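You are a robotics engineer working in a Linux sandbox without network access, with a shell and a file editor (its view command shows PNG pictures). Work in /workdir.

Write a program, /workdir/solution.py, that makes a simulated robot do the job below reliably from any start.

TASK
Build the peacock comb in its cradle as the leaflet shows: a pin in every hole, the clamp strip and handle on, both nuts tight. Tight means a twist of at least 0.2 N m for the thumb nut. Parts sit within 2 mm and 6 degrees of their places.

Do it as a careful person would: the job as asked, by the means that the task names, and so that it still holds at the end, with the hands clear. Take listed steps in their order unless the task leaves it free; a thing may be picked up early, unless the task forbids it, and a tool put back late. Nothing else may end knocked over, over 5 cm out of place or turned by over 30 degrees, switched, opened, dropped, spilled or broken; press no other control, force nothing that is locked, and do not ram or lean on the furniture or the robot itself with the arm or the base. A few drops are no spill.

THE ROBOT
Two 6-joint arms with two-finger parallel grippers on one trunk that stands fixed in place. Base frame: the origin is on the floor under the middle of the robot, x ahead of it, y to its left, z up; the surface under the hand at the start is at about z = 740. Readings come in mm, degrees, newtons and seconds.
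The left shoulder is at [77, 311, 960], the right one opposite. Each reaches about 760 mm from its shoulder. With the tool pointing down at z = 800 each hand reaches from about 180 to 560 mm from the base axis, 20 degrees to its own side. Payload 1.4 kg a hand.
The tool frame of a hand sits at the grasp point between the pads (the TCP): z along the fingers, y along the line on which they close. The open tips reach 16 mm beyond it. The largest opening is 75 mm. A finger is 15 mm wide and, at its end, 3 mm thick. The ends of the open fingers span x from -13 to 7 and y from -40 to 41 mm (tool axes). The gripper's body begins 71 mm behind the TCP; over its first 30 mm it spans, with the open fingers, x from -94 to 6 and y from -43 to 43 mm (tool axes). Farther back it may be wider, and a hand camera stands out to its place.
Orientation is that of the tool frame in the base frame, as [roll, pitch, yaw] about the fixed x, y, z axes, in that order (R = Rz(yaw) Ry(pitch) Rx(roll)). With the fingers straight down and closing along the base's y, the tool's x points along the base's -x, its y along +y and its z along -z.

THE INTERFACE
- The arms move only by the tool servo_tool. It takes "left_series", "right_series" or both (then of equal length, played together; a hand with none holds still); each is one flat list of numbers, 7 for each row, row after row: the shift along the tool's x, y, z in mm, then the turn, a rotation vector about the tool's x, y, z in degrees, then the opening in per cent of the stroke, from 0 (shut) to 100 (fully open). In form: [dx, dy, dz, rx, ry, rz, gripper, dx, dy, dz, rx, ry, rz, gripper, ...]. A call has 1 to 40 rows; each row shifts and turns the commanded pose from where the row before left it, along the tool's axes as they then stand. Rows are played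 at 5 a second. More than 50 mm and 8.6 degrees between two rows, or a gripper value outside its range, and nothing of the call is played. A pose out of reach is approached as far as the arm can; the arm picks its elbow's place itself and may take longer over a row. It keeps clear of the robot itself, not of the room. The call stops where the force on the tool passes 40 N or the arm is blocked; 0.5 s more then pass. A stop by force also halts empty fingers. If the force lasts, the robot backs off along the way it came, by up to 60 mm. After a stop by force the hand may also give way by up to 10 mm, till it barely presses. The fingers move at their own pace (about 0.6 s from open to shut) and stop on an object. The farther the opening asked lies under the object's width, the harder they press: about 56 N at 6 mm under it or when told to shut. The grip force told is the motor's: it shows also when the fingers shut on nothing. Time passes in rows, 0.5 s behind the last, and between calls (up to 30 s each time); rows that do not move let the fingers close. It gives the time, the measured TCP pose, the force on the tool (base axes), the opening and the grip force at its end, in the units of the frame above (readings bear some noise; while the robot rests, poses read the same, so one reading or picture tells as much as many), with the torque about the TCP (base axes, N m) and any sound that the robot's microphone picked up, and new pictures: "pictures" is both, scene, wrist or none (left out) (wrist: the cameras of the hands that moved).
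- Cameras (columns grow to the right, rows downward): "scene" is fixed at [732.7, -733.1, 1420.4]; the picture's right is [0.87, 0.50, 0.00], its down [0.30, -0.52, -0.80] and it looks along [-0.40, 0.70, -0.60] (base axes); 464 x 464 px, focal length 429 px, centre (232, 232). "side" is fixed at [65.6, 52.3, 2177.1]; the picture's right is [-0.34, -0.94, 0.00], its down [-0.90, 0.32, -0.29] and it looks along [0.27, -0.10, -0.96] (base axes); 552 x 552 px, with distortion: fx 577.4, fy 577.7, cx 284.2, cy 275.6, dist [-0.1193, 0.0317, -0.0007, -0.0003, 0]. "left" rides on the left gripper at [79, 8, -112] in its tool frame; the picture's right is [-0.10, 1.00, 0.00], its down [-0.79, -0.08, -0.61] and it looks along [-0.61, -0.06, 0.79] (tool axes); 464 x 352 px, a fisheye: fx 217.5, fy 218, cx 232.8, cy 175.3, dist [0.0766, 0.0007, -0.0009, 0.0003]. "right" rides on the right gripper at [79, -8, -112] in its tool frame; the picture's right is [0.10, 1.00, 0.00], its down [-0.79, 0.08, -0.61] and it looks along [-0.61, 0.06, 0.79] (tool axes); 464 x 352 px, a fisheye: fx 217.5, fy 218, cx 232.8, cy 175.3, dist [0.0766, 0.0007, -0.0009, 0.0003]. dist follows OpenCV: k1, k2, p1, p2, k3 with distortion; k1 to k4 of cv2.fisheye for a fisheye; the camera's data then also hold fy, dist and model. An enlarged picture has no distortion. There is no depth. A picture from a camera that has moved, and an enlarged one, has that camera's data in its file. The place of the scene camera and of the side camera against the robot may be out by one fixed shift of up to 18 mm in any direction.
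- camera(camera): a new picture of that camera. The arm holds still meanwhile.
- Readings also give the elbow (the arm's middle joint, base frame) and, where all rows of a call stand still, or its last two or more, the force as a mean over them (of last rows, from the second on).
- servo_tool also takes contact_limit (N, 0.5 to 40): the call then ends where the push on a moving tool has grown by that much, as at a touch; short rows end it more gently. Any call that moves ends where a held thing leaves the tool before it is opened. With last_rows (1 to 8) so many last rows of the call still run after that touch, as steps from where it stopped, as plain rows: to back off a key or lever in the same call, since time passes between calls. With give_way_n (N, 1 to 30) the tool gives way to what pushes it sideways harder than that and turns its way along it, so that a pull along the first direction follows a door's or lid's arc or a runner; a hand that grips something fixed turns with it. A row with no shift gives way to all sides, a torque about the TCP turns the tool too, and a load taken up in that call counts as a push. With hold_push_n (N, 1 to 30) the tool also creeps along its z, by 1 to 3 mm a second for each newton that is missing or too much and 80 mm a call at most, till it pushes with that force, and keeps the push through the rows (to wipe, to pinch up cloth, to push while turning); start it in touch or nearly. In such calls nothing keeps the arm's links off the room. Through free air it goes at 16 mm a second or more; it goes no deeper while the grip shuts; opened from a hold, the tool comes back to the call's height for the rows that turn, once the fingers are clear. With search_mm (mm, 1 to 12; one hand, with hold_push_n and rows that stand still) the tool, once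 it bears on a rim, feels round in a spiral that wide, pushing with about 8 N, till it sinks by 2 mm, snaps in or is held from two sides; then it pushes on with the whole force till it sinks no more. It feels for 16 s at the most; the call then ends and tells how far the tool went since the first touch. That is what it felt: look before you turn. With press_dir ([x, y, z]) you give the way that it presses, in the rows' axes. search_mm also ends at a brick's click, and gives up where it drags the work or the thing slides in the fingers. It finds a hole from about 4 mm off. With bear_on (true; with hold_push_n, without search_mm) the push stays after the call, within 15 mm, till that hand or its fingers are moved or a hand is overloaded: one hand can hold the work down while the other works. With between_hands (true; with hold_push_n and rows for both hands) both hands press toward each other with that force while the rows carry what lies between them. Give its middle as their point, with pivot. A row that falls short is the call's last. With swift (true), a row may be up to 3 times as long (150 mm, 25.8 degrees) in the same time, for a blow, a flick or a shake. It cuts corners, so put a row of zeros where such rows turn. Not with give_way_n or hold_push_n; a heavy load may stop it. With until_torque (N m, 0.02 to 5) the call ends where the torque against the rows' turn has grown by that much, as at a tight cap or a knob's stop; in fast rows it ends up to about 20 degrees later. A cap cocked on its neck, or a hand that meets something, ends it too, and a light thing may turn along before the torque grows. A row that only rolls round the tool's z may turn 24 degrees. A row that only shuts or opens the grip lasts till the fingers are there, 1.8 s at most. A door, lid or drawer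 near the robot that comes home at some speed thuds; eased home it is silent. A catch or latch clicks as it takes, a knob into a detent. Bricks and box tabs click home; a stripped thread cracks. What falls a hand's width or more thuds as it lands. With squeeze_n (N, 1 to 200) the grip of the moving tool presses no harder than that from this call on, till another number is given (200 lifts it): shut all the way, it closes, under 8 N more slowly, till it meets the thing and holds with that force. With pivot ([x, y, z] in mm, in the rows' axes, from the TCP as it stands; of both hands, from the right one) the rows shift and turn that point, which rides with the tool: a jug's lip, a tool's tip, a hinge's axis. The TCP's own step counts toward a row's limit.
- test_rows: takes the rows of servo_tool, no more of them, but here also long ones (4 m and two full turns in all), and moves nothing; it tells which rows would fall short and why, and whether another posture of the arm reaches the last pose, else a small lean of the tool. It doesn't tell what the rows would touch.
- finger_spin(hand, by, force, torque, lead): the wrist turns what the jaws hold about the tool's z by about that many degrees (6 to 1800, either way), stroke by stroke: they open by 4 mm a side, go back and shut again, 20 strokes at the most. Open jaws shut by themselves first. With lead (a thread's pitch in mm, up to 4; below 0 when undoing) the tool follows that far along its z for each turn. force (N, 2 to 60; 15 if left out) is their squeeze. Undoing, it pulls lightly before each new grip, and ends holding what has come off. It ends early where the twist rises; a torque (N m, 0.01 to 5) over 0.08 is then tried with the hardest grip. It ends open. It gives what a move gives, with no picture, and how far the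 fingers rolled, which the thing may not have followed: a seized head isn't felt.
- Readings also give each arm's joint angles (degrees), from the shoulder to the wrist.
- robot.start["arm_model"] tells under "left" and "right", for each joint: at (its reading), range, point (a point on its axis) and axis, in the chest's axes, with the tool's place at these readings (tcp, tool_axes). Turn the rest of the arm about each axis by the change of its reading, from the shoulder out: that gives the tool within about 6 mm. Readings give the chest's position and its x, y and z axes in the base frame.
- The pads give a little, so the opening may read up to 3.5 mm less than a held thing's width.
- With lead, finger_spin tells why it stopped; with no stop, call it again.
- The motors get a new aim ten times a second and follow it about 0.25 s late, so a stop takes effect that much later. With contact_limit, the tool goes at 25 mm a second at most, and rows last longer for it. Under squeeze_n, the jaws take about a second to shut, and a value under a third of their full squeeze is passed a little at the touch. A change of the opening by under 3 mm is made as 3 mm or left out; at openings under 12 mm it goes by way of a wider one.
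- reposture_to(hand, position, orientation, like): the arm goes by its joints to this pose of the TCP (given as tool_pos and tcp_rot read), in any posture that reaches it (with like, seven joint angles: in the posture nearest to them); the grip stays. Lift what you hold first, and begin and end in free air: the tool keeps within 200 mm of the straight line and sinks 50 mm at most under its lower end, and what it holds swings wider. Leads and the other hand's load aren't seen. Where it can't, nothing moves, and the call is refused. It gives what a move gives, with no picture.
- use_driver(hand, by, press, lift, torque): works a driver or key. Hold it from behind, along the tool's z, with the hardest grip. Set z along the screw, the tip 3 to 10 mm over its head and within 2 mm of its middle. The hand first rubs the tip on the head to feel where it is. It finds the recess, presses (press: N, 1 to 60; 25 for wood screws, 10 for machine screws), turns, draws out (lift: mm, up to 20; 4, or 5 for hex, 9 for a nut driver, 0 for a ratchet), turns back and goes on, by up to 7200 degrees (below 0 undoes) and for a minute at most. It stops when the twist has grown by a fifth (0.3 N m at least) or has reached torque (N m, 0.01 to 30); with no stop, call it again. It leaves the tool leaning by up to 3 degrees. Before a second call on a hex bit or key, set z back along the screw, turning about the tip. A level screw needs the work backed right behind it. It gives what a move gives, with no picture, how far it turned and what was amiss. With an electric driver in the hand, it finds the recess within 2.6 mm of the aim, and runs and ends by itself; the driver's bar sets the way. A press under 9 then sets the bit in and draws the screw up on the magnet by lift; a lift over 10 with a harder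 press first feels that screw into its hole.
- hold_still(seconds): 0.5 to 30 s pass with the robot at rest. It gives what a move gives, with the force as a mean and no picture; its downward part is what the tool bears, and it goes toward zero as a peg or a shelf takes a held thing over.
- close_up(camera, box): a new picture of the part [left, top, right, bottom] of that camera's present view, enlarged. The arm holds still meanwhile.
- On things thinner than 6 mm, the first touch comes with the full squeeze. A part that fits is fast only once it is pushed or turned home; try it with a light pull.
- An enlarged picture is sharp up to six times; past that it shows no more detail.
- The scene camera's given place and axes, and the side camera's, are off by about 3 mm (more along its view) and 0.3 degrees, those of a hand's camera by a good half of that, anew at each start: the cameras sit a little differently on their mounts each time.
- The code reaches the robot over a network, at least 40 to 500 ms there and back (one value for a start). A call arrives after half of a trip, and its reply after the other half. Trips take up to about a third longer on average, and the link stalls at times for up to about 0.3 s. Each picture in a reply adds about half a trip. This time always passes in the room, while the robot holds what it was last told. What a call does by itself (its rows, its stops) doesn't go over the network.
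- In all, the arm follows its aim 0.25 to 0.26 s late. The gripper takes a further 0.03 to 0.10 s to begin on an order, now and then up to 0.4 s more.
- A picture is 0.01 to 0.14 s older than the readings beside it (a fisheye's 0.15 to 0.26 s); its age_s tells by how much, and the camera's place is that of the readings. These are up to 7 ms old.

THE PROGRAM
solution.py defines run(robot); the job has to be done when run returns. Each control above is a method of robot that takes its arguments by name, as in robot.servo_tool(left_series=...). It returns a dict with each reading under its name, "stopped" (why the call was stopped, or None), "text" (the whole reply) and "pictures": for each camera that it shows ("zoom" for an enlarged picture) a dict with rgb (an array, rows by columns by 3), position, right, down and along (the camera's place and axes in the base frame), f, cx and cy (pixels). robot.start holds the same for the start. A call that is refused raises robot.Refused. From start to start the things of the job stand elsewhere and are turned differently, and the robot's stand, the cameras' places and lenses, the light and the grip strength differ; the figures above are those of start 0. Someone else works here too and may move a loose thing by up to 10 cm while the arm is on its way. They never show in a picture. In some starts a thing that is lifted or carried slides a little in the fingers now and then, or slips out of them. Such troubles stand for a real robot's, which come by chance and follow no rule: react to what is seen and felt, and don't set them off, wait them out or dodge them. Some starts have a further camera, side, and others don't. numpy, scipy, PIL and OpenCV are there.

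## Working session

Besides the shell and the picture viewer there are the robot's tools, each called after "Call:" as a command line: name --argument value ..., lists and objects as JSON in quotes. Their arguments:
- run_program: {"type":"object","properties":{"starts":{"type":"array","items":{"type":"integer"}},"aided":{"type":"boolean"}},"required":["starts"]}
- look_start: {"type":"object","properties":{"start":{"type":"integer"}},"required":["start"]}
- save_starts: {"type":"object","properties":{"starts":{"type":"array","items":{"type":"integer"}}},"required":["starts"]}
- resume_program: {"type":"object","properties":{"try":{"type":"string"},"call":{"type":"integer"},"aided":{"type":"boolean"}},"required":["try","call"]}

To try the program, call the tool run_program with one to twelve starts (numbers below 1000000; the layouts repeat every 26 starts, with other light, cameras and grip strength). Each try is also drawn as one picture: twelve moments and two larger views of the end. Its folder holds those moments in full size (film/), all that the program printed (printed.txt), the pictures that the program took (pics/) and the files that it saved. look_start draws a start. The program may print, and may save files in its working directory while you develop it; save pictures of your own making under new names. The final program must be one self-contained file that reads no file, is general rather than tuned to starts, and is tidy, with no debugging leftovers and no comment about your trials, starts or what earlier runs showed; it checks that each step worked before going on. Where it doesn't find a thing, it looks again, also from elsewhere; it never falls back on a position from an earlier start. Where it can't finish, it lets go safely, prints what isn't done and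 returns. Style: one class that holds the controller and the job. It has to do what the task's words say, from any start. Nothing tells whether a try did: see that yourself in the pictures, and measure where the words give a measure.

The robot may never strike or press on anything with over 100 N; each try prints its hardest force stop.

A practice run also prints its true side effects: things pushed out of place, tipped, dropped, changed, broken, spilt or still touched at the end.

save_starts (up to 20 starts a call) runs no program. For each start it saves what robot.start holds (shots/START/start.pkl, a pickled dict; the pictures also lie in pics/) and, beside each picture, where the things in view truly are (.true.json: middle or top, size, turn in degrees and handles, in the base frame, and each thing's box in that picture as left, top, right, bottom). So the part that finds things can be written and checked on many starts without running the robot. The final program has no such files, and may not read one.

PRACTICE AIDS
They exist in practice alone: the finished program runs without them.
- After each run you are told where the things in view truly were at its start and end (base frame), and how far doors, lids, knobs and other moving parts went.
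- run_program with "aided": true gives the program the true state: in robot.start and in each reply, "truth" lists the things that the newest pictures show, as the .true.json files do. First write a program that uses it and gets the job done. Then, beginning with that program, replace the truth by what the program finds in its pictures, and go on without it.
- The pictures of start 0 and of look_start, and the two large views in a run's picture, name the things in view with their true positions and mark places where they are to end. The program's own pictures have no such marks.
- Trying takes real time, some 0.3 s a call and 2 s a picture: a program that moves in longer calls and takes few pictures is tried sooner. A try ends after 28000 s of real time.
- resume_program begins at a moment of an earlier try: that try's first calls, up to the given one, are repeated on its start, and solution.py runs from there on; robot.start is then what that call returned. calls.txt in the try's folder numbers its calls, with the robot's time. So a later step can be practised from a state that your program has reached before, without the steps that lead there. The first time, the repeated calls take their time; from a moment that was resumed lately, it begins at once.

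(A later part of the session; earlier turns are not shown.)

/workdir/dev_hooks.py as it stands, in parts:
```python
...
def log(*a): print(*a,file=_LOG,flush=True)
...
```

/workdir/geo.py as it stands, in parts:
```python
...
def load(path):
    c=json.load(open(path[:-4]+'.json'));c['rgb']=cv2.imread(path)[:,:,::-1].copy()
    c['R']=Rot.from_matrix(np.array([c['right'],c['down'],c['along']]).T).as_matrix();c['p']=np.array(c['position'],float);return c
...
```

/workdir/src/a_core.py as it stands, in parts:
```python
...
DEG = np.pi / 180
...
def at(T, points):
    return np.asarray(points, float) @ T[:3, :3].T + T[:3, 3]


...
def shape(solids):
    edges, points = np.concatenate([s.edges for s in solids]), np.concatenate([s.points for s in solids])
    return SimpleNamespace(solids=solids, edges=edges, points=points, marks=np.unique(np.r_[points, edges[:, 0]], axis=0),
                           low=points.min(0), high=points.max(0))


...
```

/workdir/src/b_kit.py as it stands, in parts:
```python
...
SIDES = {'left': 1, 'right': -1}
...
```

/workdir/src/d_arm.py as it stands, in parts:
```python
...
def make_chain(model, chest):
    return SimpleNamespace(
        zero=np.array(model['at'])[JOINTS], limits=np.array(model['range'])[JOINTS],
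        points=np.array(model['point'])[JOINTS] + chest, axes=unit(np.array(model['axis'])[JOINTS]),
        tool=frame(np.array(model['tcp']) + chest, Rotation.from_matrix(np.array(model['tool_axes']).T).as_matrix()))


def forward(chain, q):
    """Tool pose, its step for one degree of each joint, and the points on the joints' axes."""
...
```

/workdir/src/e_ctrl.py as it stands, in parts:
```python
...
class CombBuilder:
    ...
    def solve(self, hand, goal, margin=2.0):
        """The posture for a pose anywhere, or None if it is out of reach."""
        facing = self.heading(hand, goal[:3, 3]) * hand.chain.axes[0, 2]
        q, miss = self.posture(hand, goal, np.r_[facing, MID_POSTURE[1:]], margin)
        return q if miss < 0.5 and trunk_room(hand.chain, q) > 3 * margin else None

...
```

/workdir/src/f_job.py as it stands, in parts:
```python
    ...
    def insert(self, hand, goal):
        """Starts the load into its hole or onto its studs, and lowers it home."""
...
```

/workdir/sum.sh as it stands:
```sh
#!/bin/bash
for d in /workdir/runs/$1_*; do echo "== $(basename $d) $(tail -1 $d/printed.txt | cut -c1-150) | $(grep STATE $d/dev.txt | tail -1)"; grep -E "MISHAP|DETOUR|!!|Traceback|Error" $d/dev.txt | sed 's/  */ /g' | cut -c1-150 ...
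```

```bash
cd /workdir; ./sum.sh 034 7; grep -nE "PLAN clamp|STATE" runs/034_start34/dev.txt | tail -12 | cut -c1-170
```

```text
== 034_start34 Not done: the clamp strip, the handle, the thumb nuts, tightening the nuts (the clamp strip does not go in). | STATE 259 cpu 34 real 398
MISHAP the clamp strip does not go in
MISHAP the clamp strip is not where it was
MISHAP the clamp strip is not where it was
MISHAP the clamp strip is not where it was
MISHAP the clamp strip does not go in
== 034_start53 The comb is built and both nuts are tight. | STATE 746 cpu 137 real 1821
PLAN handle DETOUR right 2.7056426273742766 [ 0.02 0.11 -0.99] [ 0.24 -0. -0.97] [-138.81 -90. 769.54]
== 034_start54 The comb is built and both nuts are tight. | STATE 1033 cpu 153 real 2198
MISHAP the handle does not go in
== 034_start56 The comb is built and both nuts are tight. | STATE 862 cpu 151 real 2117
PLAN thumb nut DETOUR right 2.4515751324215675 [ 0.23 -0.2 -0.95] [ 0.26 -0.46 -0.85] [-105.63 -88.92 755.05]
MISHAP the fingers missed the thumb nut
== 034_start57 The comb is built and both nuts are tight. | STATE 821 cpu 141 real 1878
PLAN thumb nut DETOUR right 1.4864413702172572 [ 0.19 0. -0.98] [-0. -0.45 -0.89] [-105. -82.81 761.24]
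== 034_start59 The comb is built and both nuts are tight. | STATE 776 cpu 112 real 2020
MISHAP the thumb nut is not where it was
== 034_start61 The comb is built and both nuts are tight. | STATE 814 cpu 112 real 1818
== 034_start62 The comb is built and both nuts are tight. | STATE 769 cpu 111 real 2137
== 034_start64 The comb is built and both nuts are tight. | STATE 785 cpu 128 real 1755
PLAN thumb nut DETOUR left 1.083371065554073 [ 0.18 0.02 -0.98] [-0.14 0. -0.99] [-105. 180. 754.]
 !! call 770 servo_tool None ["right hand out of reach, approached as far as the arm can: row 1 (row 1: the arm can't take that pose from this posture
== 034_start67 The comb is built and both nuts are tight. | STATE 883 cpu 163 real 2212
MISHAP the clamp strip does not go in
PLAN thumb nut DETOUR right 1.9759599780915438 [ 0.19 0. -0.98] [-0. -0.45 -0.89] [-105. -172.81 761.24]
264:STATE 117 cpu 17 real 179
324:STATE 143 cpu 21 real 213
383:STATE 168 cpu 24 real 244
443:STATE 194 cpu 27 real 285
525:STATE 231 cpu 31 real 351
587:STATE 259 cpu 34 real 398
588:STATE 259 cpu 34 real 398
612:PLAN clamp strip direct left 3.3617421230546882 [-0.01 -0.5  -0.86] [ 0.   -0.5  -0.87] [  0.    0.  820.8]
1028:PLAN clamp strip direct right 12.611247915615035 [ 0.36  0.47 -0.81] [-0.    0.59 -0.81] [  0.    0.  820.8]
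1064:PLAN clamp strip direct right 18.48368660851684 [ 0.31  0.4  -0.86] [-0.    0.5  -0.87] [  0.    0.  820.8]
1206:PLAN clamp strip direct right 15.98480109163275 [ 0.36  0.47 -0.81] [-0.    0.59 -0.81] [  0.    0.  820.8]
1340:PLAN clamp strip direct left 3.474561778552906 [ 0.06 -0.61 -0.79] [ 0.   -0.59 -0.81] [  0.    0.  820.8]
```

```bash
cd /workdir; sed -n '612,860p' runs/034_start34/dev.txt | grep -vE "look#|snap|   grip" | sed -E 's/  */ /g; s/\[ /[/g; s/ \]/]/g; s/ gap .*//; s/([0-9]\.[0-9]{2})[0-9]+/\1/g; s/ moved.*found/ f/' | cut -c1-175 | head -120
```

```text
PLAN clamp strip direct left 3.36 [-0.01 -0.5 -0.86] [0. -0.5 -0.87] [0. 0. 820.8]
 travel room 20.0
#272 l t420 rows 30 at [-106.8 204.8 811.9] err [-2.1 -0.3 -0.6 0.4 0.5 0.3] dq [-13.9 31. 10.2 -27.2 -32.5 -94.9] F [-0.3, -0.8, 1.6] [0.03, 0.02, 0.01]
 measure clamp strip [-105.41 200.15 760.84] [0.01 0. 1.] f 0.83 n 248 1 merit 0.83
#274 l t422 rows 2 at [-105.3 205.7 787.6] err [-0.1 1. -1.1 0. 0.2 -0.2] dq [-0.2 3.1 2. -5.7 -0.4 -0.3] F [-0.5, 0.4, 1.2] [0.03, 0.05, 0.05]
 measure clamp strip [-105.55 200.08 760.58] [0. 0. 1.] f 0.75 n 249 1 merit 0.75
#276 l t425 rows 3 at [-104.9 204.5 773.1] err [0.6 -0.2 -0.3 0. -0.3 -0.1] dq [0.2 1.9 1.3 -3.7 -0.1 0.5] F [-0.5, 0.3, 0.8] [-0.02, 0.02, -0.01]
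#277 l t426 rows 0 at [-105.3 204.5 772.7] err [-0.4 0. -0.4 0. 0.1 -0.] dq F [-1.4, 0.0, 2.0] [0.0, 0.01, -0.05]
#279 l t429 rows 4 at [-107. 204.7 798.9] err [-1. 0. -1.9 0. 0.1 0.] dq [-0. -4.1 -1.8 5.9 -0. -0.] F [-0.6, 0.1, -2.4] [-0.01, -0.04, 0.0]
 travel room 20.0
#280 l t436 rows 24 at [-2.9 7.5 869.2] err [-2.2 2.9 -4.3 0.5 0.3 0.] dq [23.3 23.3 -57.8 21.2 3.5 26.1] F [-2.8, 1.6, 0.1] [0.01, -0.02, -0.05]
 travel room 20.0
#281 r t440 rows 12 at [-128.8 -117.2 967.4] err [0.1 0.1 -3. -0.2 0.4 -0.4] dq [3.4 1.1 11.7 -34. -14.4 -29.5] F [0.8, 0.3, 1.6] [-0.05, 0.07, -0.04]
 measure clamp strip [-3.22 1.97 854.35] [0. -0.01 1.] f 0.57 n 570 2 merit 0.38
 miss 9.89
#284 l t442 rows 2 at [2.6 4.5 866.6] err [1.3 -0.5 -0.5 0. -0.1 0.] dq [0. 1.1 -1.4 0. 0. 0.] F [-1.7, 0.7, -0.6] [0.01, 0.02, 0.0]
#285 l t444 rows 1 at [2. 4.8 867.] err [0.9 0.3 -0.2 0.2 -0.1 0.] dq [0. -0.3 0.4 0. -0.2 0.] F [2.7, -0.2, -0.6] [-0.01, -0.01, 0.02]
 measure clamp strip [0.64 -0.17 852.13] [0. -0.01 1.] f 0.61 n 575 2 merit 0.40
 miss 1.63
#289 l t447 rows 5 at [0.1 5.3 856.7] err [1.7 -1.1 3.7 -0.5 -0.7 -0.] dq [0. 1.6 0. 0. 0. 0.] F [-5.1, 2.4, -0.5] [-0.05, -0.03, 0.04]
 measure clamp strip [-0.24 0.08 842.31] [0.02 -0.01 1.] f 0.51 n 577 2 merit 0.37
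 entered 0.68 -2.49
#292 l t450 rows 3 at [-2.2 6.6 873.] err [-2.2 1.2 -3.3 0.3 0.5 0.1] dq [-0. -0.4 -3.6 4.1 -0. -0.] F [-0.4, -0.1, -2.1] [-0.03, -0.05, -0.02]
 measure clamp strip [-2.81 1.26 858.18] [0.03 -0.02 1.] f 0.61 n 576 2 merit 0.40
 miss 11.06
#295 l t452 rows 2 at [3. 4.1 871.7] err [1.5 -0.5 4.2 -0.3 -0.7 0.] dq [0. 0.7 0. -1.3 0. 0.] F [0.0, 0.3, 0.8] [-0.01, 0.0, 0.02]
#296 l t454 rows 1 at [0.4 5.3 865.1] err [-1.8 0.9 -2.7 0.3 0.6 0.] dq [0. 0.5 0. 0. 0. 0.2] F [-5.3, 2.5, -0.8] [-0.03, -0.04, -0.02]
#297 l t455 rows 1 at [1. 5.2 865.4] err [-0.2 0.1 -2.1 0.1 0.1 -0.2] dq [0. -0.3 0. 0. 0. -0.5] F [4.0, -3.3, -0.9] [-0.01, 0.05, 0.05]
 measure clamp strip [-0.69 0.54 850.26] [0.03 -0.02 1.] f 0.56 n 579 2 merit 0.37
 miss 3.79
#301 l t457 rows 1 at [2.5 4.5 870.3] err [0.9 -0.2 2.5 -0. -0.2 0.] dq [0. 0. -0.5 0. 0. 0.4] F [-1.4, -0.2, 0.1] [-0.01, -0.02, -0.02]
#302 l t459 rows 1 at [2.4 4.7 866.4] err [0.2 0. -1.4 -0.1 -0.2 -0.] dq [0. 0.3 0. 0. 0. 0.] F [-1.1, 0.9, -0.1] [0.03, -0.04, -0.01]
 measure clamp strip [0.63 -0.11 851.98] [0.03 -0.02 1.] f 0.61 n 575 2 merit 0.40
 miss 2.08
#306 l t462 rows 5 at [0.6 5.6 856.1] err [1.9 -0.9 3.2 -0.3 -0.7 0.] dq [0. 1.6 0. 0. 0. 0.] F [-0.8, 0.6, 0.4] [-0.03, 0.02, 0.07]
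 measure clamp strip [-0.13 0.38 841.41] [0.04 -0.02 1.] f 0.54 n 578 2 merit 0.37
 entered 0.70 -2.37
#309 l t465 rows 3 at [-0.7 6.3 876.4] err [-1.1 0.7 -1.1 0.2 0.2 0.] dq [-0. -0.3 -4.3 4.6 -0. -0.] F [0.6, 0.0, -2.0] [-0.02, -0.02, -0.01]
 measure clamp strip [-1.37 1.03 861.6] [0.04 -0.03 1.] f 0.61 n 575 2 merit 0.44
 miss 11.35
#312 l t468 rows 6 at [-0.3 6.2 865.7] err [-1. 0.7 -1.9 0.3 0.5 0.] dq [0. -2. 6. -6. 0. 0.] F [2.8, -1.6, 0.2] [0.03, 0.01, -0.02]
#313 l t470 rows 1 at [0.3 5.8 866.] err [-0.9 1.2 -2.2 0.3 0.2 0.] dq [0. 0. -0.5 0. -0.2 0.] F [-1.5, 0.1, -1.6] [0.05, -0.05, 0.04]
 measure clamp strip [-0.96 0.81 851.87] [-0.01 -0.01 1.] f 0.53 n 575 2 merit 0.33
 miss 4.45
#317 l t472 rows 1 at [1.2 5.3 867.1] err [0. 0.2 0.1 -0. -0.1 0.] dq [0. 0.3 -0.7 0. 0. 0.] F [-4.7, 1.4, -1.0] [0.02, -0.04, -0.02]
 wide [0.86 0.15 853.3] merit 0.10 for 0.09
 measure clamp strip [0.85 0.42 853.34] [-0.02 -0.01 1.] f 0.49 n 574 2 merit 0.09
 miss 2.52
#321 l t474 rows 1 at [1.5 4.7 868.6] err [0.9 -0.9 1. -0.2 -0.2 -0.3] dq [0. 0. 0. 0. -0.2 -0.2] F [-2.1, 1.2, -0.7] [0.04, -0.06, 0.04]
#322 l t476 rows 1 at [1.8 4.5 867.] err [1.1 -0.4 0.6 -0.1 -0.3 -0.1] dq [0. 0.3 0. 0. 0. 0.5] F [1.6, -0.4, 0.2] [0.03, -0.04, -0.02]
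#323 l t477 rows 1 at [1.5 4.7 867.1] err [-0.1 0.2 0.1 0.1 -0.1 -0.2] dq [0. 0. 0. 0. 0. 0.3] F [1.2, -1.6, 1.0] [0.03, -0.03, -0.06]
 wide [-0.16 -1.03 851.99] merit 0.18 for 0.15
 measure clamp strip [-0.14 -1.07 852.03] [0.02 -0.01 1.] f 0.60 n 573 2 merit 0.15
 miss 2.67
#327 l t480 rows 1 at [1.8 5.5 866.4] err [1.1 -0.3 -0.3 -0.1 -0.2 -0.] dq [0. 0. 0. 0. 0.3 0.] F [-0.3, -0.6, -0.2] [-0.05, 0.0, 0.03]
 measure clamp strip [0.36 0.31 851.31] [0.02 -0.01 1.] f 0.57 n 573 2 merit 0.26
 miss 2.31
#331 l t483 rows 5 at [0.6 6.1 857.3] err [2.2 -1. 4. -0.4 -0.8 0.1] dq [0. 1.5 0. 0. 0. 0.] F [0.8, -0.1, 0.5] [0.0, 0.04, 0.06]
 measure clamp strip [0.04 0.64 842.43] [0.03 -0.02 1.] f 0.51 n 574 2 merit 0.39
 entered 0.84 -2.10
#334 l t486 rows 3 at [1.1 5.9 881.] err [0.7 -0.2 4.1 0. -0.2 0.] dq [-0. -0.4 -3.8 4.2 -0. -0.] F [-1.1, 1.7, -1.6] [-0.01, -0.04, -0.02]
 measure clamp strip [0.78 0.47 866.18] [0.03 -0.02 1.] f 0.64 n 573 2 merit 0.48
 miss 11.38
#337 l t488 rows 3 at [2.8 4.3 867.8] err [1.2 -0.4 0.2 -0. -0.3 -0.1] dq [0. 2.1 -1. 0. -0.3 0.] F [-5.2, 2.4, -1.1] [0.03, -0.04, 0.02]
 wide [1.09 -1. 852.96] merit 0.15 for 0.17
 measure clamp strip [1.11 -0.85 852.93] [0.05 -0.02 1.] f 0.57 n 575 2 merit 0.17
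 miss 2.34
#341 l t492 rows 5 at [1.3 5.4 859.1] err [1.9 -0.9 5.9 -0.5 -1. 0.] dq [0. 1.7 0. 0. 0. 0.] F [-1.8, 1.2, -0.3] [-0.01, -0.02, 0.03]
 measure clamp strip [0.32 0.08 844.37] [0.06 -0.02 1.] f 0.51 n 581 2 merit 0.34
 entered 1.09 0.62
#344 l t495 rows 3 at [-0.8 6.6 874.1] err [-1.9 1.1 -3.6 0.2 0.3 0.] dq [-0. -0.1 -4.1 4.1 -0. -0.] F [-2.0, 1.1, -1.4] [0.01, -0.03, 0.02]
MISHAP the clamp strip does not go in
#345 l t496 rows 1 at [-0.5 6.6 879.1] err [0.3 -0. 0. 0. -0.1 0.] dq [-0. 0. -1.2 1.2 -0. -0.] F [-2.9, 0.2, -1.5] [-0.01, -0.05, -0.01]
#346 l t498 rows 0 at [0.6 6. 879.7] err [1.1 -0.5 0.6 -0.1 -0.3 -0.] dq F [4.4, -2.2, 0.8] [0.03, 0.02, 0.01]
#347 l t500 rows 3 at [0.3 6.9 919.7] err [-2.5 0.9 0. -0. 0.1 0.] dq [-0.1 3.7 -16.1 12.5 -0. -0.2] F [-3.7, 1.1, -0.3] [0.02, -0.03, 0.03]
 travel room 20.0
#348 l t506 rows 23 at [-188.4 189.2 1001.6] err [1.6 -0.7 1.6 -0.2 -0. -0.3] dq [-9. -63.2 71.4 -12.3 29.3 69.6] F [1.7, -1.3, 1.7] [0.0, 0.05, -0.07]
 travel room 20.0
#349 r t510 rows 12 at [-189.4 -189.4 1000.] err [0.6 0.9 0.1 0.1 -0.3 0.4] dq [-3.5 -1.3 -11.8 34.2 14.3 29.6] F [-0.9, 0.2, -1.9] [0.04, -0.02, 0.06]
 examine clamp strip [-105.32 128.08 760.92] -> [-106.8 140.02 760.68] [0.01 0.01 1.] merit 0.04 found 0.05 n 414
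 examine clamp strip [0. -72. 820.8] -> [-13.08 -6.2 819.89] [0.02 -0. 1.] merit 0.16 found 0.34 n 395
 examine handle [-102.09 -288.27 752.23] -> [-124.17 -316.71 752.32] [-0. 0. 1.] merit 0.40 found 0.48 n 716
 examine thumb nut [-186.07 -24.33 745.83] -> [-185.99 -24.24 745.61] [-0.64 0.32 0.7] merit 0.49 found 0.50 n 165
 examine thumb nut [-45.96 -58.79 754.07] -> [-45.74 -58.88 753.66] [0.06 -0.01 1.] merit 0.41 found 0.41 n 150
 examine clamp strip [14.69 -315.2 753.] -> [16.78 -299.75 757.37] [-0.02 -0.02 1.] merit 0.06 found 0.28 n 316
 examine clamp strip [14.67 318.24 753.] -> [16.81 263.31 757.56] [-0. 0.01 1.] merit 0.11 found 0.27 n 263
 examine clamp strip [-30.87 89.63 753.] -> [-24.7 32.36 755.7] [0.27 0. 0.96] merit 0.04 found 0.18 n 336
 travel room 20.0
#368 l t530 rows 12 at [-68.5 300.8 998.6] err [1.4 0.8 -1.5 0.1 -0. 0.3] dq [-23.7 18.8 -18.8 -4.5 -11.4 -33.7] F [-2.7, -0.5, -1.3] [0.03, 0.04, 0.05]
 travel room 20.0
#369 r t534 rows 12 at [-68.7 -299.3 1000.3] err [1.5 0.8 0.4 -0.2 -0.3 -0.2] dq [-22.8 14.9 -16.8 -3.4 -10.7 -32.8] F [-1.9, 0.7, -0.3] [-0.01, 0.02, -0.07]
 examine clamp strip [-105.32 128.08 760.92] -> [-104.86 243.5 760.37] [0.01 -0.02 1.] merit 0.04 found 0.11 n 480
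 examine clamp strip [0. -72. 820.8] -> [3.92 4.27 820.34] [-0.03 -0.01 1.] merit 0.17 found 0.28 n 443
 examine clamp strip [72.98 9.06 753.] -> [58.62 111.18 753.13] [0.01 0. 1.] merit 0.07 found 0.34 n 170
 examine clamp strip [71.03 -267.67 753.] -> [72.97 -269.23 752.25] [-0.01 -0. 1.] merit 0.10 found 0.27 n 180
 examine clamp strip [61.92 -130.94 753.] -> [46.24 -30.84 765.92] [0.25 0.03 0.97] merit 0.06 found 0.36 n 158
 travel room 20.0
#382 l t551 rows 22 at [-199.9 90.1 929.4] err [0. 0.1 -0.6 -0.2 -0. -0.2] dq [41.1 -5.7 21.6 -2.9 15.7 68.8] F [2.5, -1.1, 1.7] [-0.01, 0.08, -0.03]
 travel room 20.0
#383 r t557 rows 21 at [-200.5 -91.9 928.3] err [-0.6 -1.7 -1.6 -0.3 0.6 0.1] dq [36.1 0.6 13.7 0.3 13. 64.5] F [0.1, -0.9, 0.6] [0.02, 0.02, 0.07]
 examine clamp strip [-105.32 128.08 760.92] -> [-107.43 139.03 759.7] [0.01 0.05 1.] merit 0.03 found 0.07 n 452
 examine clamp strip [0. -72. 820.8] -> [-13.81 -0.91 818.87] [-0.01 0.02 1.] merit 0.22 found 0.37 n 272
 examine clamp strip [128.18 389.72 753.] -> [110.47 368.09 758.36] [-0.12 0.21 0.97] merit 0.19 found 0.32 n 67
```

```bash
cd /workdir; f(){ grep -vE "look#|snap|   grip" | sed -E 's/  */ /g; s/\[ /[/g; s/ \]/]/g; s/ gap .*//; s/([0-9]\.[0-9]{2})[0-9]+/\1/g; s/ moved.*found/ f/' | cut -c1-150; }; for r in 67 54; do echo "=== $r"; sed -n '/PLAN clamp/,/PLAN thumb/p' runs/034_start$r/dev.txt | grep -B3 -E "entered|MISHAP|PLAN" | grep -vE "^--" | f | grep -E "^#.*rows [3-9] |entered|MISHAP|PLAN"; done; echo; echo "entered stats (all 034):"; for d in runs/034_*; do grep -E "PLAN|entered" $d/dev.txt | awk -v d=${d##*start} '/PLAN/{printf " %s:", substr($2,1,1)} /entered/{printf "%.1f/%.1f,", $2,$3} END{print " <-" d}'; done
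```

```text
=== 67
PLAN clamp strip direct left 3.95 [-0.01 -0.5 -0.86] [0. -0.5 -0.87] [0. 0. 820.8]
 entered 0.82 0.80
 entered 1.01 -0.46
 entered 0.81 0.69
 entered 0.89 -0.92
#301 l t483 rows 3 at [-1.3 6.1 872.] err [-1.4 0.7 -2.6 0.1 0.2 0.] dq [-0. -0.1 -4.1 4.3 -0. -0.] F [-4.2, 1.3, -1.8] [-0.02, -0.1, -0.05]
MISHAP the clamp strip does not go in
PLAN clamp strip direct left 5.15 [0.04 -0.62 -0.78] [0. -0.59 -0.81] [0. 0. 820.8]
 entered 1.08 -4.18
PLAN handle direct right 2.81 [0.36 0.41 -0.84] [0.22 0.5 -0.84] [0. 0. 828.8]
 entered 1.12 -3.40
PLAN thumb nut DETOUR right 1.97 [0.19 0. -0.98] [-0. -0.45 -0.89] [-105. -172.81 761.24]
=== 54
PLAN clamp strip direct left 3.61 [-0.01 -0.5 -0.87] [0. -0.5 -0.87] [0. 0. 820.8]
 entered 0.76 -1.71
 entered 0.98 -4.21
PLAN handle direct right 2.25 [0.33 0.44 -0.84] [0.22 0.5 -0.84] [0. 0. 828.8]
 entered 2.48 2.72
 entered 1.10 1.68
 entered 3.31 4.39
 entered 3.22 1.81
MISHAP the handle does not go in
PLAN handle direct left 1.34 [0.24 -0.41 -0.88] [0.24 -0.41 -0.88] [0. 0. 828.8]
 entered 3.18 1.10
 entered 1.25 -2.87
PLAN thumb nut direct left 2.39 [0.57 -0.16 -0.8] [0.62 -0.17 -0.77] [0. 108. 838.]

entered stats (all 034):
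 p:1.6/-6.8, p:1.0/-4.2, p:1.2/-1.4,0.4/-7.3, p:0.9/-3.8, p:1.3/-3.7, p:0.7/-6.2, p:1.2/-3.1, p:0.8/-3.6, c:0.7/-2.5,0.7/-2.4,0.8/-2.1,1.1/0.6, c: c: c: c:0.8/0.1,1.7/2.0,2.0/1.8,1.0/2.9, <-34
 p:1.6/-6.7, p:1.4/-5.5, p:0.6/-5.3, p:1.1/-5.7, p:0.9/-6.1, p:0.8/-4.4, p:0.9/-4.3, p:0.9/-4.3, c:0.9/-5.0, h: h:0.9/-3.6, t:1.1/-4.8, t:1.0/-6.9, <-53
 p:1.3/-5.5, p:0.9/-6.3, p:1.1/-5.2, p:1.5/-5.5, p:1.4/-3.7, p:0.8/-5.2, p:1.2/-3.7, p:0.6/-5.0, c:0.8/-1.7,1.0/-4.2, h:2.5/2.7,1.1/1.7,3.3/4.4,3.2/1.8, h:3.2/1.1,1.3/-2.9, t:1.0/-5.6, t:1.4/-4.8, <-54
 p:1.5/-6.3, p:1.0/-4.7, p:0.8/-6.9, p:1.1/-6.4, p:1.0/-4.6, p:1.0/-4.1, p:1.1/-4.0, p:0.9/-5.8, c:1.1/-4.0, h:2.4/1.4,0.9/-2.4,0.7/-3.7, t: t:0.7/-6.6, t: t:0.5/-3.4, <-56
 p:2.1/-7.7, p:0.8/-5.8, p:1.1/-7.8, p:1.1/-7.7, p:1.1/-6.4, p:0.8/-4.7, p:0.4/-3.8, p:0.9/-6.2, c:0.8/-1.9,1.4/-6.2, h:1.2/-11.2, t: t:0.2/-3.5, t:1.4/-5.2, <-57
 p:1.3/-8.3, p:1.1/-6.7, p:1.1/-8.7, p:1.1/-8.1, p:1.2/-7.9, p:1.1/-7.4, p:0.7/-6.9, p:0.6/-4.6, c:0.8/-3.6, h:1.6/-2.5,1.7/-3.5, t:0.9/-4.4, t: t:0.8/-4.0, <-59
 p:1.2/-6.0, p:1.6/-8.4, p:0.9/-8.3, p:1.3/-8.7, p:1.2/-8.8, p:0.9/-6.7, p:0.3/-3.9, p:1.0/-3.9, c:0.9/-4.9, h:1.3/-6.8, t:0.9/-7.3, t:0.3/-4.8, <-61
 p:1.2/-5.9, p:1.3/-6.7, p:0.5/-5.1, p:0.9/-5.9, p:1.1/-5.2, p:1.0/-6.3, p:0.9/-4.4, p:0.7/-4.5, c:0.9/-8.0, h:0.8/-3.9, t:0.9/-4.3, t:1.2/-4.6, <-62
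 p:1.6/-8.0, p:1.2/-5.7, p:0.5/-4.7, p:0.2/-5.0, p:0.5/-6.1, p:0.8/-7.5, p:1.1/-5.9, p:1.1/-6.4, c:0.8/-6.5, h:1.2/-5.8, t: t:1.1/-4.9, t:0.5/-6.1, <-64
 p:1.4/-6.9, p:1.2/-4.6, p:0.9/-4.1, p:1.2/-5.4, p:0.4/-4.3, p:0.6/-3.6, p:0.4/-6.9, p:0.9/-3.1, c:0.8/0.8,1.0/-0.5,0.8/0.7,0.9/-0.9, c:1.1/-4.2, h:1.1/-3.4, t: t:0.9/-4.3, t:1.6/-4.8, <-67
```

```bash
cd /workdir; cat > f.sh <<'EOF'
grep -vE "look#|snap|   grip|travel room" | sed -E 's/  */ /g; s/\[ /[/g; s/ \]/]/g; s/ gap .*//; s/([0-9]\.[0-9]{2})[0-9]+/\1/g; s/ moved.*found/ f/; s/ t[0-9]+ rows / r/; s/ n [0-9]+ / /; s/measure (clamp |thumb )?/m /' | cut -c1-${1:-160}
EOF
chmod +x f.sh; sed -n '/PLAN clamp/,/MISHAP/p' runs/034_start67/dev.txt | awk '/MISHAP/{exit} {print}' | ./f.sh | tail -n +9 | grep -B4 entered | grep -v "^--"; echo; sed -n '/PLAN handle/,/MISHAP/p' runs/034_start54/dev.txt | awk '/MISHAP/{exit} {print}' | ./f.sh | grep -B4 entered | grep -v "^--"
```

```text
 m strip [0.27 -0.26 852.6] [0.02 -0.02 1.] f 0.66 2 merit 0.56
 miss 2.36
#265 l r5 at [-0. 5.2 857.] err [1.9 -0.8 6.5 -0.4 -0.9 0.] dq [0. 1.6 0. 0. 0. 0.] F [0.1, -0.5, 1.4] [0.0, 0.01, 0.03]
 m strip [-0.47 0.35 844.97] [0.03 -0.02 1.] f 0.61 2 merit 0.55
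 entered 0.82 0.80
 m strip [0.05 -0.14 852.29] [0.01 -0.01 1.] f 0.68 2 merit 0.64
 miss 2.30
#276 l r5 at [-0.4 5.3 856.4] err [1.9 -1. 6.1 -0.4 -0.8 0.] dq [0. 1.6 0. 0. 0. 0.] F [-0.2, 0.1, 0.5] [-0.03, 0.07, 0.1]
 m strip [-0.71 0.28 844.45] [0.02 -0.01 1.] f 0.62 2 merit 0.53
 entered 1.01 -0.46
 m strip [0.9 -0.33 852.66] [0.03 -0.02 1.] f 0.66 2 merit 0.58
 miss 2.22
#287 l r5 at [0.2 5.1 856.1] err [1.4 -0.9 5.6 -0.4 -0.6 -0.] dq [0. 1.7 0. 0. 0. 0.] F [0.7, 0.3, 1.4] [0.05, 0.06, 0.04]
 m strip [-0.22 0.28 844.35] [0.05 -0.02 1.] f 0.57 2 merit 0.50
 entered 0.81 0.69
 m strip [1.52 -0.65 853.85] [0.03 -0.01 1.] f 0.65 2 merit 0.26
 miss 1.77
#298 l r6 at [0.3 5.4 855.3] err [1.2 -0.7 4.9 -0.4 -0.6 -0.] dq [0. 1.8 0. 0. 0. 0.] F [-0.9, -0.2, 1.1] [0.03, 0.04, 0.04]
 m strip [-0.22 0.5 843.15] [0.04 -0.02 1.] f 0.56 2 merit 0.51
 entered 0.89 -0.92

#371 r r1 at [-1.4 -2.1 889.7] err [-0.8 -0.7 -0.9 -0.1 0.2 -0.] dq [0. 0. 0. -0.6 0. 0.] F [-1.4, -0.7, -1.0] [-0.04, -0.01, -0.03]
 m handle [-1.07 -0.98 850.57] [0.01 0.02 1.] f 0.44 2 merit 0.45
#375 r r5 at [-3.2 -2.7 886.1] err [0.6 1.2 8.7 0.7 -0.6 0.1] dq [0. 1.3 0. 0. 0. 0.] F [-2.4, -2.4, 1.8] [0.16, 0.01, -0.01]
 m handle [-1.98 -0.85 847.54] [0.01 0.01 1.] f 0.42 2 merit 0.44
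 entered 2.48 2.72
 m handle [0.06 -0.17 852.06] [0.02 0.02 1.] f 0.43 2 merit 0.41
 miss 2.98
#404 r r5 at [-1.2 -2. 884.4] err [1. 1. 6.8 0.6 -0.7 0.] dq [0. 1.5 0. 0. 0. 0.] F [-1.6, -2.0, 0.4] [0.04, 0.04, -0.06]
 m handle [-0.7 -0.39 845.65] [0.03 0.02 1.] f 0.43 2 merit 0.43
 entered 1.10 1.68
#444 r r1 at [-0.7 -1.7 892.8] err [-0.9 -0.3 0.2 -0.1 0.3 0.] dq [0. 0. -0.6 0. 0. 0.] F [-2.8, -1.9, -2.3] [0.01, 0.01, -0.02]
 m handle [-0.74 -0.69 853.76] [0.02 0.02 1.] f 0.41 2 merit 0.43
#448 r r6 at [-2.7 -2.8 887.3] err [0.6 0.9 9.8 0.7 -0.7 0.1] dq [0. 1.7 0. 0. 0. 0.] F [-3.8, -2.0, 1.4] [0.17, -0.01, 0.01]
 m handle [-2.48 -1.1 848.57] [0.04 0.02 1.] f 0.42 2 merit 0.43
 entered 3.31 4.39
#485 r r1 at [-1.2 -2.2 890.1] err [-0.8 -0.8 -1.6 -0.1 0.3 -0.] dq [0. 0. -0.5 0. 0. 0.] F [-3.2, -0.6, -2.3] [0.01, -0.03, 0.01]
 m handle [-0.98 -0.85 851.05] [0.02 0.01 1.] f 0.43 2 merit 0.43
#489 r r5 at [-3.1 -3.2 885.9] err [0.3 0.8 8.3 0.6 -0.6 0.1] dq [0. 1.4 0. 0. 0. 0.] F [-2.8, -2.8, 0.5] [0.13, 0.01, 0.03]
 m handle [-2.47 -1.2 847.18] [0.03 0.01 1.] f 0.42 2 merit 0.44
 entered 3.22 1.81
```

```bash
cd /workdir; sed -n '/PLAN handle/,/MISHAP/p' runs/034_start54/dev.txt | awk '/entered/{exit} {print}' | ./f.sh 125 | tail -n +9; python3 - <<'EOF'
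import pickle,numpy as np
np.set_printoptions(precision=2,suppress=True,linewidth=200)
D=pickle.load(open('runs/034_start54/log.pkl','rb'))
for d in D:
    if d['kind']=='play' and d['h']=='right' and 335<d['n']<376:
        print(d['n'],'want',d['path'][-1]-d['q0'] if len(d['path']) else '', 'got',d['q']-d['q0'],'lag',d['cmd']-d['q'])
EOF
```

```text
#333 l r19 at [-221.4 409.2 1001.5] err [0.9 -0.3 1.5 -0.1 -0.2 -0.2] dq [-59.4 -54.8 45.4 11.5 21.4 37.9] F [0.6, 0.2, 1.5] 
#334 r r24 at [-5.9 -7.3 894.4] err [-4.4 -3.7 -6.4 -0.8 1.2 -0.2] dq [24.1 26.8 -64. 32. 5.7 11.3] F [-2.7, -2.9, -2.5] [0.0
#335 l r18 at [-129.2 116.6 967.8] err [-1.1 -0.8 -2.8 -0.1 1.1 0.] dq [54.4 0.2 12.5 -34.4 -8.8 3.5] F [0.2, 0.0, 1.4] [0.04
 m handle [-5.22 -5.54 855.57] [0.02 0.02 1.] f 0.47 2 merit 0.46
 miss 17.29
#338 r r3 at [-2.3 -2.4 888.6] err [-1.8 -1.1 -2.8 -0.4 0.6 -0.] dq [0. 0.7 0. -2.1 -0.5 -0.4] F [-0.9, -0.9, -1.1] [-0.01, 0
#339 r r1 at [-2.3 -2.3 889.8] err [-1.9 -1.2 -2. -0.3 0.5 -0.] dq [0. 0. -0.5 0. 0. 0.] F [-0.2, -1.3, -0.9] [-0.04, -0.03, 
#340 r r1 at [-1.3 -1.8 889.8] err [-0.8 -0.8 -0.9 -0.2 0.2 -0.] dq [0. 0. 0. -0.6 0. 0.] F [-0.7, -0.4, -1.0] [-0.01, 0.05, 
 m handle [-1.34 -0.55 850.76] [0.01 0.01 1.] f 0.46 2 merit 0.46
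 miss 4.33
#344 r r1 at [-2.1 -2.3 887.9] err [-1.4 -1.1 -2.6 -0.3 0.4 -0.1] dq [0. 0. 0. -0.5 0. -0.2] F [-2.6, -1.9, -1.9] [-0.01, -0.
#345 r r1 at [-2.1 -2.4 889.6] err [-1.5 -1.2 -0.9 -0.3 0.4 -0.] dq [0. 0. -0.4 0. 0. 0.] F [-4.4, -2.2, -1.8] [0.03, -0.04, 
#346 r r1 at [-1.3 -1.9 892.5] err [-0.9 -0.7 0.1 -0.2 0.2 -0.] dq [0. 0. -0.5 0. 0. 0.] F [-3.5, -2.4, -3.2] [0.07, -0.05, 0
#347 r r1 at [-1.3 -1.9 890.3] err [-1. -0.7 -1.3 -0.2 0.3 0.] dq [0. 0.4 -0.4 0. 0. 0.] F [-4.2, -2.2, -1.2] [0.01, -0.04, 0
 m handle [-1.19 -0.89 851.58] [0.01 0.02 1.] f 0.44 2 merit 0.43
 miss 4.78
#351 r r1 at [-1.1 -1.6 890.5] err [-0.7 -0.4 -0.9 -0.2 0.2 0.] dq [0. 0. 0. -0.6 0. 0.] F [-0.5, 0.3, -1.1] [-0.02, 0.04, -0
 m handle [-0.96 -0.57 851.36] [0.01 0.01 1.] f 0.44 2 merit 0.43
 miss 4.10
#355 r r1 at [-1.5 -1.8 890.1] err [-0.9 -0.7 -1. -0.3 0.3 0.] dq [0. 0. 0. -0.5 0. 0.] F [1.2, 0.7, -0.3] [-0.06, 0.03, -0.0
#356 r r1 at [-1.9 -2.1 891.4] err [-1.5 -1.1 -0.6 -0.3 0.4 -0.] dq [0. 0. -0.3 0. 0. 0.] F [-0.4, -0.2, -0.4] [-0.01, 0.07, 
#357 r r1 at [-1.8 -2.2 891.2] err [-1.5 -1.2 -1. -0.3 0.4 0.] dq [0. 0. 0. -0.5 0. 0.] F [-0.6, 0.0, -1.3] [-0.03, 0.0, 0.02
#358 r r1 at [-1.1 -2.2 891.2] err [-0.8 -1.1 -0.7 -0.2 0.3 -0.1] dq [0. 0. 0. -0.5 0. 0.] F [0.4, 0.8, 0.1] [-0.02, 0.06, -0
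 m handle [-0.86 -1.08 852.05] [0.01 0.02 1.] f 0.45 2 merit 0.46
 miss 4.84
#362 r r1 at [-1.9 -2.1 890.6] err [-1.3 -1.1 -1.4 -0.3 0.5 -0.1] dq [0. 0. 0. -0.6 -0.2 -0.2] F [-0.3, 0.5, -0.5] [-0.05, 0.
#363 r r1 at [-1.7 -2.3 889.8] err [-1.2 -1.1 -1.5 -0.3 0.3 -0.] dq [0. 0. 0. -0.4 0. 0.] F [-1.8, -0.7, -0.4] [-0.04, 0.0, 0
#364 r r1 at [-2.4 -2.7 890.3] err [-2.1 -1.4 -1.9 -0.4 0.5 0.] dq [0. 0. -0.4 0. 0. 0.] F [-1.9, -0.2, -1.2] [0.01, 0.03, -0
#365 r r1 at [-2. -2.5 890.3] err [-1.7 -1.2 -1. -0.3 0.4 -0.] dq [0. 0. 0. -0.6 0. 0.] F [-4.0, -2.7, -1.4] [0.02, 0.04, -0.
 m handle [-1.92 -1.27 851.28] [0.01 0.02 1.] f 0.43 2 merit 0.43
 miss 6.06
#369 r r1 at [-1.4 -1.7 890.8] err [-0.8 -0.4 -0.7 -0.2 0.3 0.1] dq [0. 0. 0. -0.8 0. 0.] F [-0.7, -0.1, -1.1] [0.0, -0.01, -
#370 r r1 at [-2.5 -2.7 889.7] err [-1.3 -1. -1.2 -0.2 0.4 -0.1] dq [0. 0. 0. 0. 0. -0.4] F [-0.4, -0.3, -1.1] [0.02, 0.02, -
#371 r r1 at [-1.4 -2.1 889.7] err [-0.8 -0.7 -0.9 -0.1 0.2 -0.] dq [0. 0. 0. -0.6 0. 0.] F [-1.4, -0.7, -1.0] [-0.04, -0.01,
 m handle [-1.07 -0.98 850.57] [0.01 0.02 1.] f 0.44 2 merit 0.45
#375 r r5 at [-3.2 -2.7 886.1] err [0.6 1.2 8.7 0.7 -0.6 0.1] dq [0. 1.3 0. 0. 0. 0.] F [-2.4, -2.4, 1.8] [0.16, 0.01, -0.01]
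 m handle [-1.98 -0.85 847.54] [0.01 0.01 1.] f 0.42 2 merit 0.44
338 want [ 0.    0.72  0.   -2.11 -0.55 -0.4 ] got [-0.14  1.08 -0.19 -1.47 -0.63 -0.46] lag [ 0.13  0.41  0.14 -1.19 -0.3  -0.38]
339 want [ 0.    0.   -0.53  0.    0.    0.  ] got [-0.1   0.05 -0.38  0.4  -0.01  0.04] lag [ 0.1  -0.12 -0.7  -0.51 -0.01 -0.06]
340 want [ 0.    0.    0.   -0.56  0.    0.  ] got [-0.05  0.01  0.09 -0.38  0.1  -0.03] lag [ 0.05 -0.07 -0.15 -0.85 -0.11  0.01]
344 want [ 0.    0.    0.   -0.52  0.   -0.25] got [-0.06  0.19  0.19 -0.33  0.05 -0.2 ] lag [ 0.05 -0.24 -0.26 -0.87 -0.08 -0.44]
345 want [ 0.    0.   -0.42  0.    0.    0.  ] got [ 0.02  0.06 -0.53  0.59  0.04  0.03] lag [-0.02 -0.13 -0.49 -0.71 -0.06 -0.05]
346 want [ 0.    0.   -0.48  0.    0.    0.  ] got [-0.03 -0.02 -0.58  0.42  0.03 -0.01] lag [ 0.02 -0.05 -0.46 -0.52 -0.05 -0.02]
347 want [ 0.    0.35 -0.39  0.    0.    0.  ] got [-0.02  0.47 -0.44  0.35 -0.   -0.02] lag [ 0.02  0.5  -0.51 -0.45 -0.02 -0.01]
351 want [ 0.    0.    0.   -0.61  0.    0.  ] got [-0.09  0.18 -0.13 -0.31 -0.01 -0.01] lag [ 0.09 -0.26  0.11 -1.01 -0.01 -0.01]
355 want [ 0.    0.    0.   -0.51  0.    0.  ] got [-0.09  0.24 -0.23 -0.02  0.02 -0.07] lag [ 0.08 -0.3   0.17 -1.23 -0.04  0.05]
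356 want [ 0.   0.  -0.3  0.   0.   0. ] got [-0.01  0.01 -0.36  0.54  0.03  0.05] lag [ 0.   -0.08 -0.51 -0.68 -0.05 -0.07]
357 want [ 0.   0.   0.  -0.5  0.   0. ] got [-0.02  0.    0.05 -0.07  0.01 -0.05] lag [ 0.02 -0.07 -0.09 -1.24 -0.03  0.04]
358 want [ 0.    0.    0.   -0.47  0.    0.  ] got [-0.05 -0.01  0.07 -0.21 -0.02  0.02] lag [ 0.05 -0.05 -0.11 -1.11  0.01 -0.04]
362 want [ 0.    0.    0.   -0.55 -0.25 -0.25] got [-0.02  0.17 -0.08 -0.08 -0.23 -0.15] lag [ 0.01 -0.24  0.04 -1.22 -0.39 -0.49]
363 want [ 0.    0.    0.   -0.44  0.    0.  ] got [-0.05  0.02  0.17 -0.2   0.11  0.01] lag [ 0.04 -0.07 -0.25 -1.   -0.13 -0.03]
364 want [ 0.   0.  -0.4  0.   0.   0. ] got [-0.05 -0.01 -0.19  0.42  0.   -0.03] lag [ 0.05 -0.04 -0.83 -0.53 -0.03  0.  ]
365 want [ 0.    0.    0.   -0.62  0.    0.  ] got [-0.01  0.03  0.   -0.11  0.02  0.01] lag [ 0.01 -0.1  -0.04 -1.33 -0.04 -0.03]
369 want [ 0.    0.    0.   -0.78  0.    0.  ] got [-0.08  0.21 -0.24 -0.34 -0.04 -0.07] lag [ 0.08 -0.27  0.18 -1.17  0.02  0.05]
370 want [ 0.    0.    0.    0.    0.   -0.35] got [ 0.01  0.01  0.1   0.31  0.03 -0.24] lag [-0.01 -0.07 -0.17 -0.41 -0.05 -0.47]
371 want [ 0.    0.    0.   -0.58  0.    0.  ] got [-0.06  0.02  0.09 -0.43 -0.03  0.05] lag [ 0.05 -0.08 -0.15 -0.91  0.02 -0.08]
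375 want [0.   1.32 0.   0.   0.   0.  ] got [ 0.05  0.4   0.06 -0.05 -0.25 -0.  ] lag [-0.06  1.61 -0.1  -0.06  0.23 -0.03]
```

```bash
cd /workdir; cat dv.py | head -30; cat > tmp/lag1.py <<'EOF'
import sys,glob,re,pickle,numpy as np
sys.path.insert(0,'/workdir')
src=''.join(open(f).read() for f in sorted(glob.glob('/workdir/src/*.py')))
exec(src)
np.set_printoptions(precision=2,suppress=True,linewidth=200)
st=pickle.load(open('/workdir/shots/0/start.pkl','rb'))
chains={n:make_chain(st['arm_model'][n],np.array(st['chest position'],float)) for n in SIDES}
def records(run):
    gaps={}
    for l in open(run+'/dev.txt'):
        m=re.match(r'#(\d+) .* gap ([\d.-]+) ([\d.-]+)',l)
        if m: gaps[int(m[1])]=(float(m[2]),float(m[3]))
    for d in pickle.load(open(run+'/log.pkl','rb')):
        if d['kind']=='play' and d['n'] in gaps:
            g,f=gaps[d['n']]
            d['load']='' if f<15 or g<2 else 'pin' if g<14 else 'handle' if g<22 else 'nut' if g<30 else 'strip'
            yield d
def unit_torque(chain,q):
    T,J,_=forward(chain,q)
    p=at(T,(0,0,10))-T[:3,3]
    return (-Z)@(J[:3]/DEG+np.cross(J[3:].T,p).T)*1e-3
if __name__=='__main__':
    rows={j:[] for j in range(6)}
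    runs=sorted(glob.glob('/workdir/runs/034_*')+glob.glob('/workdir/runs/029_*'))
    K=['pin','nut','strip','handle']
    for ri,run in enumerate(runs):
        for d in records(run):
            if not d['free'] or not len(d['path']): continue
            got=d['q']-d['q0'];want=d['path'][-1]-(d['path'][-2] if len(d['path'])>1 else d['q0'])
            u=unit_torque(chains[d['h']],d['q'])
            for j in range(6):
                if abs(got[j])>0.2 and (len(d['path'])==1 or np.sign(want[j])==np.sign(got[j])):
                    rows[j].append((ri*2+(d['h']=='left'),np.sign(got[j]),d['tau'][j],*[u[j]*(d['load']==k) for k in K],(d['cmd']-d['q'])[j]))
    for j in range(6):
        R=np.array(rows[j]);G=np.eye(len(runs)*2)[R[:,0].astype(int)]
        A=np.c_[R[:,2:7],G,G*R[:,1:2]]
        x=np.linalg.solve(A.T@A+1e-4*np.eye(A.shape[1]),A.T@R[:,-1]);res=R[:,-1]-A@x
        n=len(runs)*2
        print(j,len(R),'tau %.3f'%x[0],'per kind',x[1:5],'bias %.2f+-%.2f'%(x[5:5+n].mean(),x[5:5+n].std()),'band %.2f+-%.2f'%(x[5+n:].mean(),x[5+n:].std()),'res %.2f'%res.std(),'u',np.abs(R[:,6])[R[:,6]!=0].mean() if j else '')
EOF
python3 tmp/lag1.py
```

```text
"""dev helpers"""
import json,pickle,glob,time,sys
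exec(''.join(open(f).read() for f in sorted(glob.glob('/workdir/src/[a-d]_*.py'))))
np.set_printoptions(precision=2,suppress=True,linewidth=220)
def loadpic(path):
    c=json.load(open(path[:-4]+'.json'));c['rgb']=cv2.imread(path)[:,:,::-1].copy();return c
def draw(view,things,others=(),s=2,sp=3.0):
    im=cv2.resize(view.rgb.astype(np.uint8),None,fx=s,fy=s,interpolation=cv2.INTER_CUBIC)
    for i,(b,T) in enumerate(things):
        l=outline(view,b,T,[*others,*[t for j,t in enumerate(things) if j!=i],*getattr(view,'hidden',())],sp)
        for u,sg in zip(project(view,l.points),l.sign):
            cv2.circle(im,tuple(int(round(x)) for x in ((u+.5)*s-.5)*4),3,(0,255,0) if sg else (0,255,255),-1,cv2.LINE_AA,2)
    return im
def save(ims,path,cols=2):
    h=max(i.shape[0] for i in ims);w=max(i.shape[1] for i in ims);rows=(len(ims)+cols-1)//cols
    M=np.zeros((h*rows,w*min(cols,len(ims)),3),np.uint8)
    for k,i in enumerate(ims): M[k//cols*h:k//cols*h+i.shape[0],k%cols*w:k%cols*w+i.shape[1]]=i
    cv2.imwrite(path,M[:,:,::-1])
def tcp(r,h): return frame(r[h+'_tool_pos'],Rotation.from_euler('xyz',r[h+'_tcp_rot'],degrees=True).as_matrix())
def revive(v):
    if v is None: return None
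    v.rgb=v.rgb.astype(np.float32);v.smooth=cv2.GaussianBlur(v.rgb,(0,0),0.6);v.hidden=[(hand_shape(round(g)),P) for g,P in v.hidden];return v
def survey(s,run='024'):
    views,zooms=pickle.load(open('/workdir/runs/%s_start%d/survey.pkl'%(run,s),'rb'))
    return [revive(v) for v in views],[(t,c,[revive(v) for v in vs if v]) for t,c,vs in zooms]
import re,os
_B=dict(KIT=KIT,PIN=PIN,STRIP=STRIP,HANDLE=HANDLE,NUT=NUT,DESK=DESK);_K=dict(PIN=PINS,STRIP=STRIPS,HANDLE=HANDLES,NUT=NUTS)
def runlog(run):
    """fit records by snap number (first of each), call->picture map, truth records"""
    d='/workdir/runs/%s/'%run;D=pickle.load(open(d+'log.pkl','rb'));txt=open(d+'dev.txt').read()
0 2397 tau 0.000 per kind [0. 0. 0. 0.] bias -0.01+-0.07 band 0.24+-0.03 res 0.12 u 
1 3072 tau -0.010 per kind [-0.01 -0.17 -0.54 -0.89] bias 0.07+-0.08 band 0.76+-0.07 res 0.31 u 0.5201201925571574
2 2908 tau 0.001 per kind [-0.16 -0.3   0.25 -0.74] bias -0.11+-0.13 band 0.41+-0.12 res 0.44 u 0.3368742387029011
3 3291 tau -0.131 per kind [-1.4  -2.31 -4.33 -7.1 ] bias 0.11+-0.07 band 0.36+-0.09 res 0.35 u 0.10469581785421643
4 2578 tau -0.218 per kind [ 1.05 -3.64 -2.81 -5.67] bias -0.00+-0.05 band 0.36+-0.06 res 0.17 u 0.02870101172025598
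5 3213 tau -2.862 per kind [-11.82   6.02   0.82  -5.47] bias -0.01+-0.05 band 0.39+-0.05 res 0.16 u 0.020080871679825335
```

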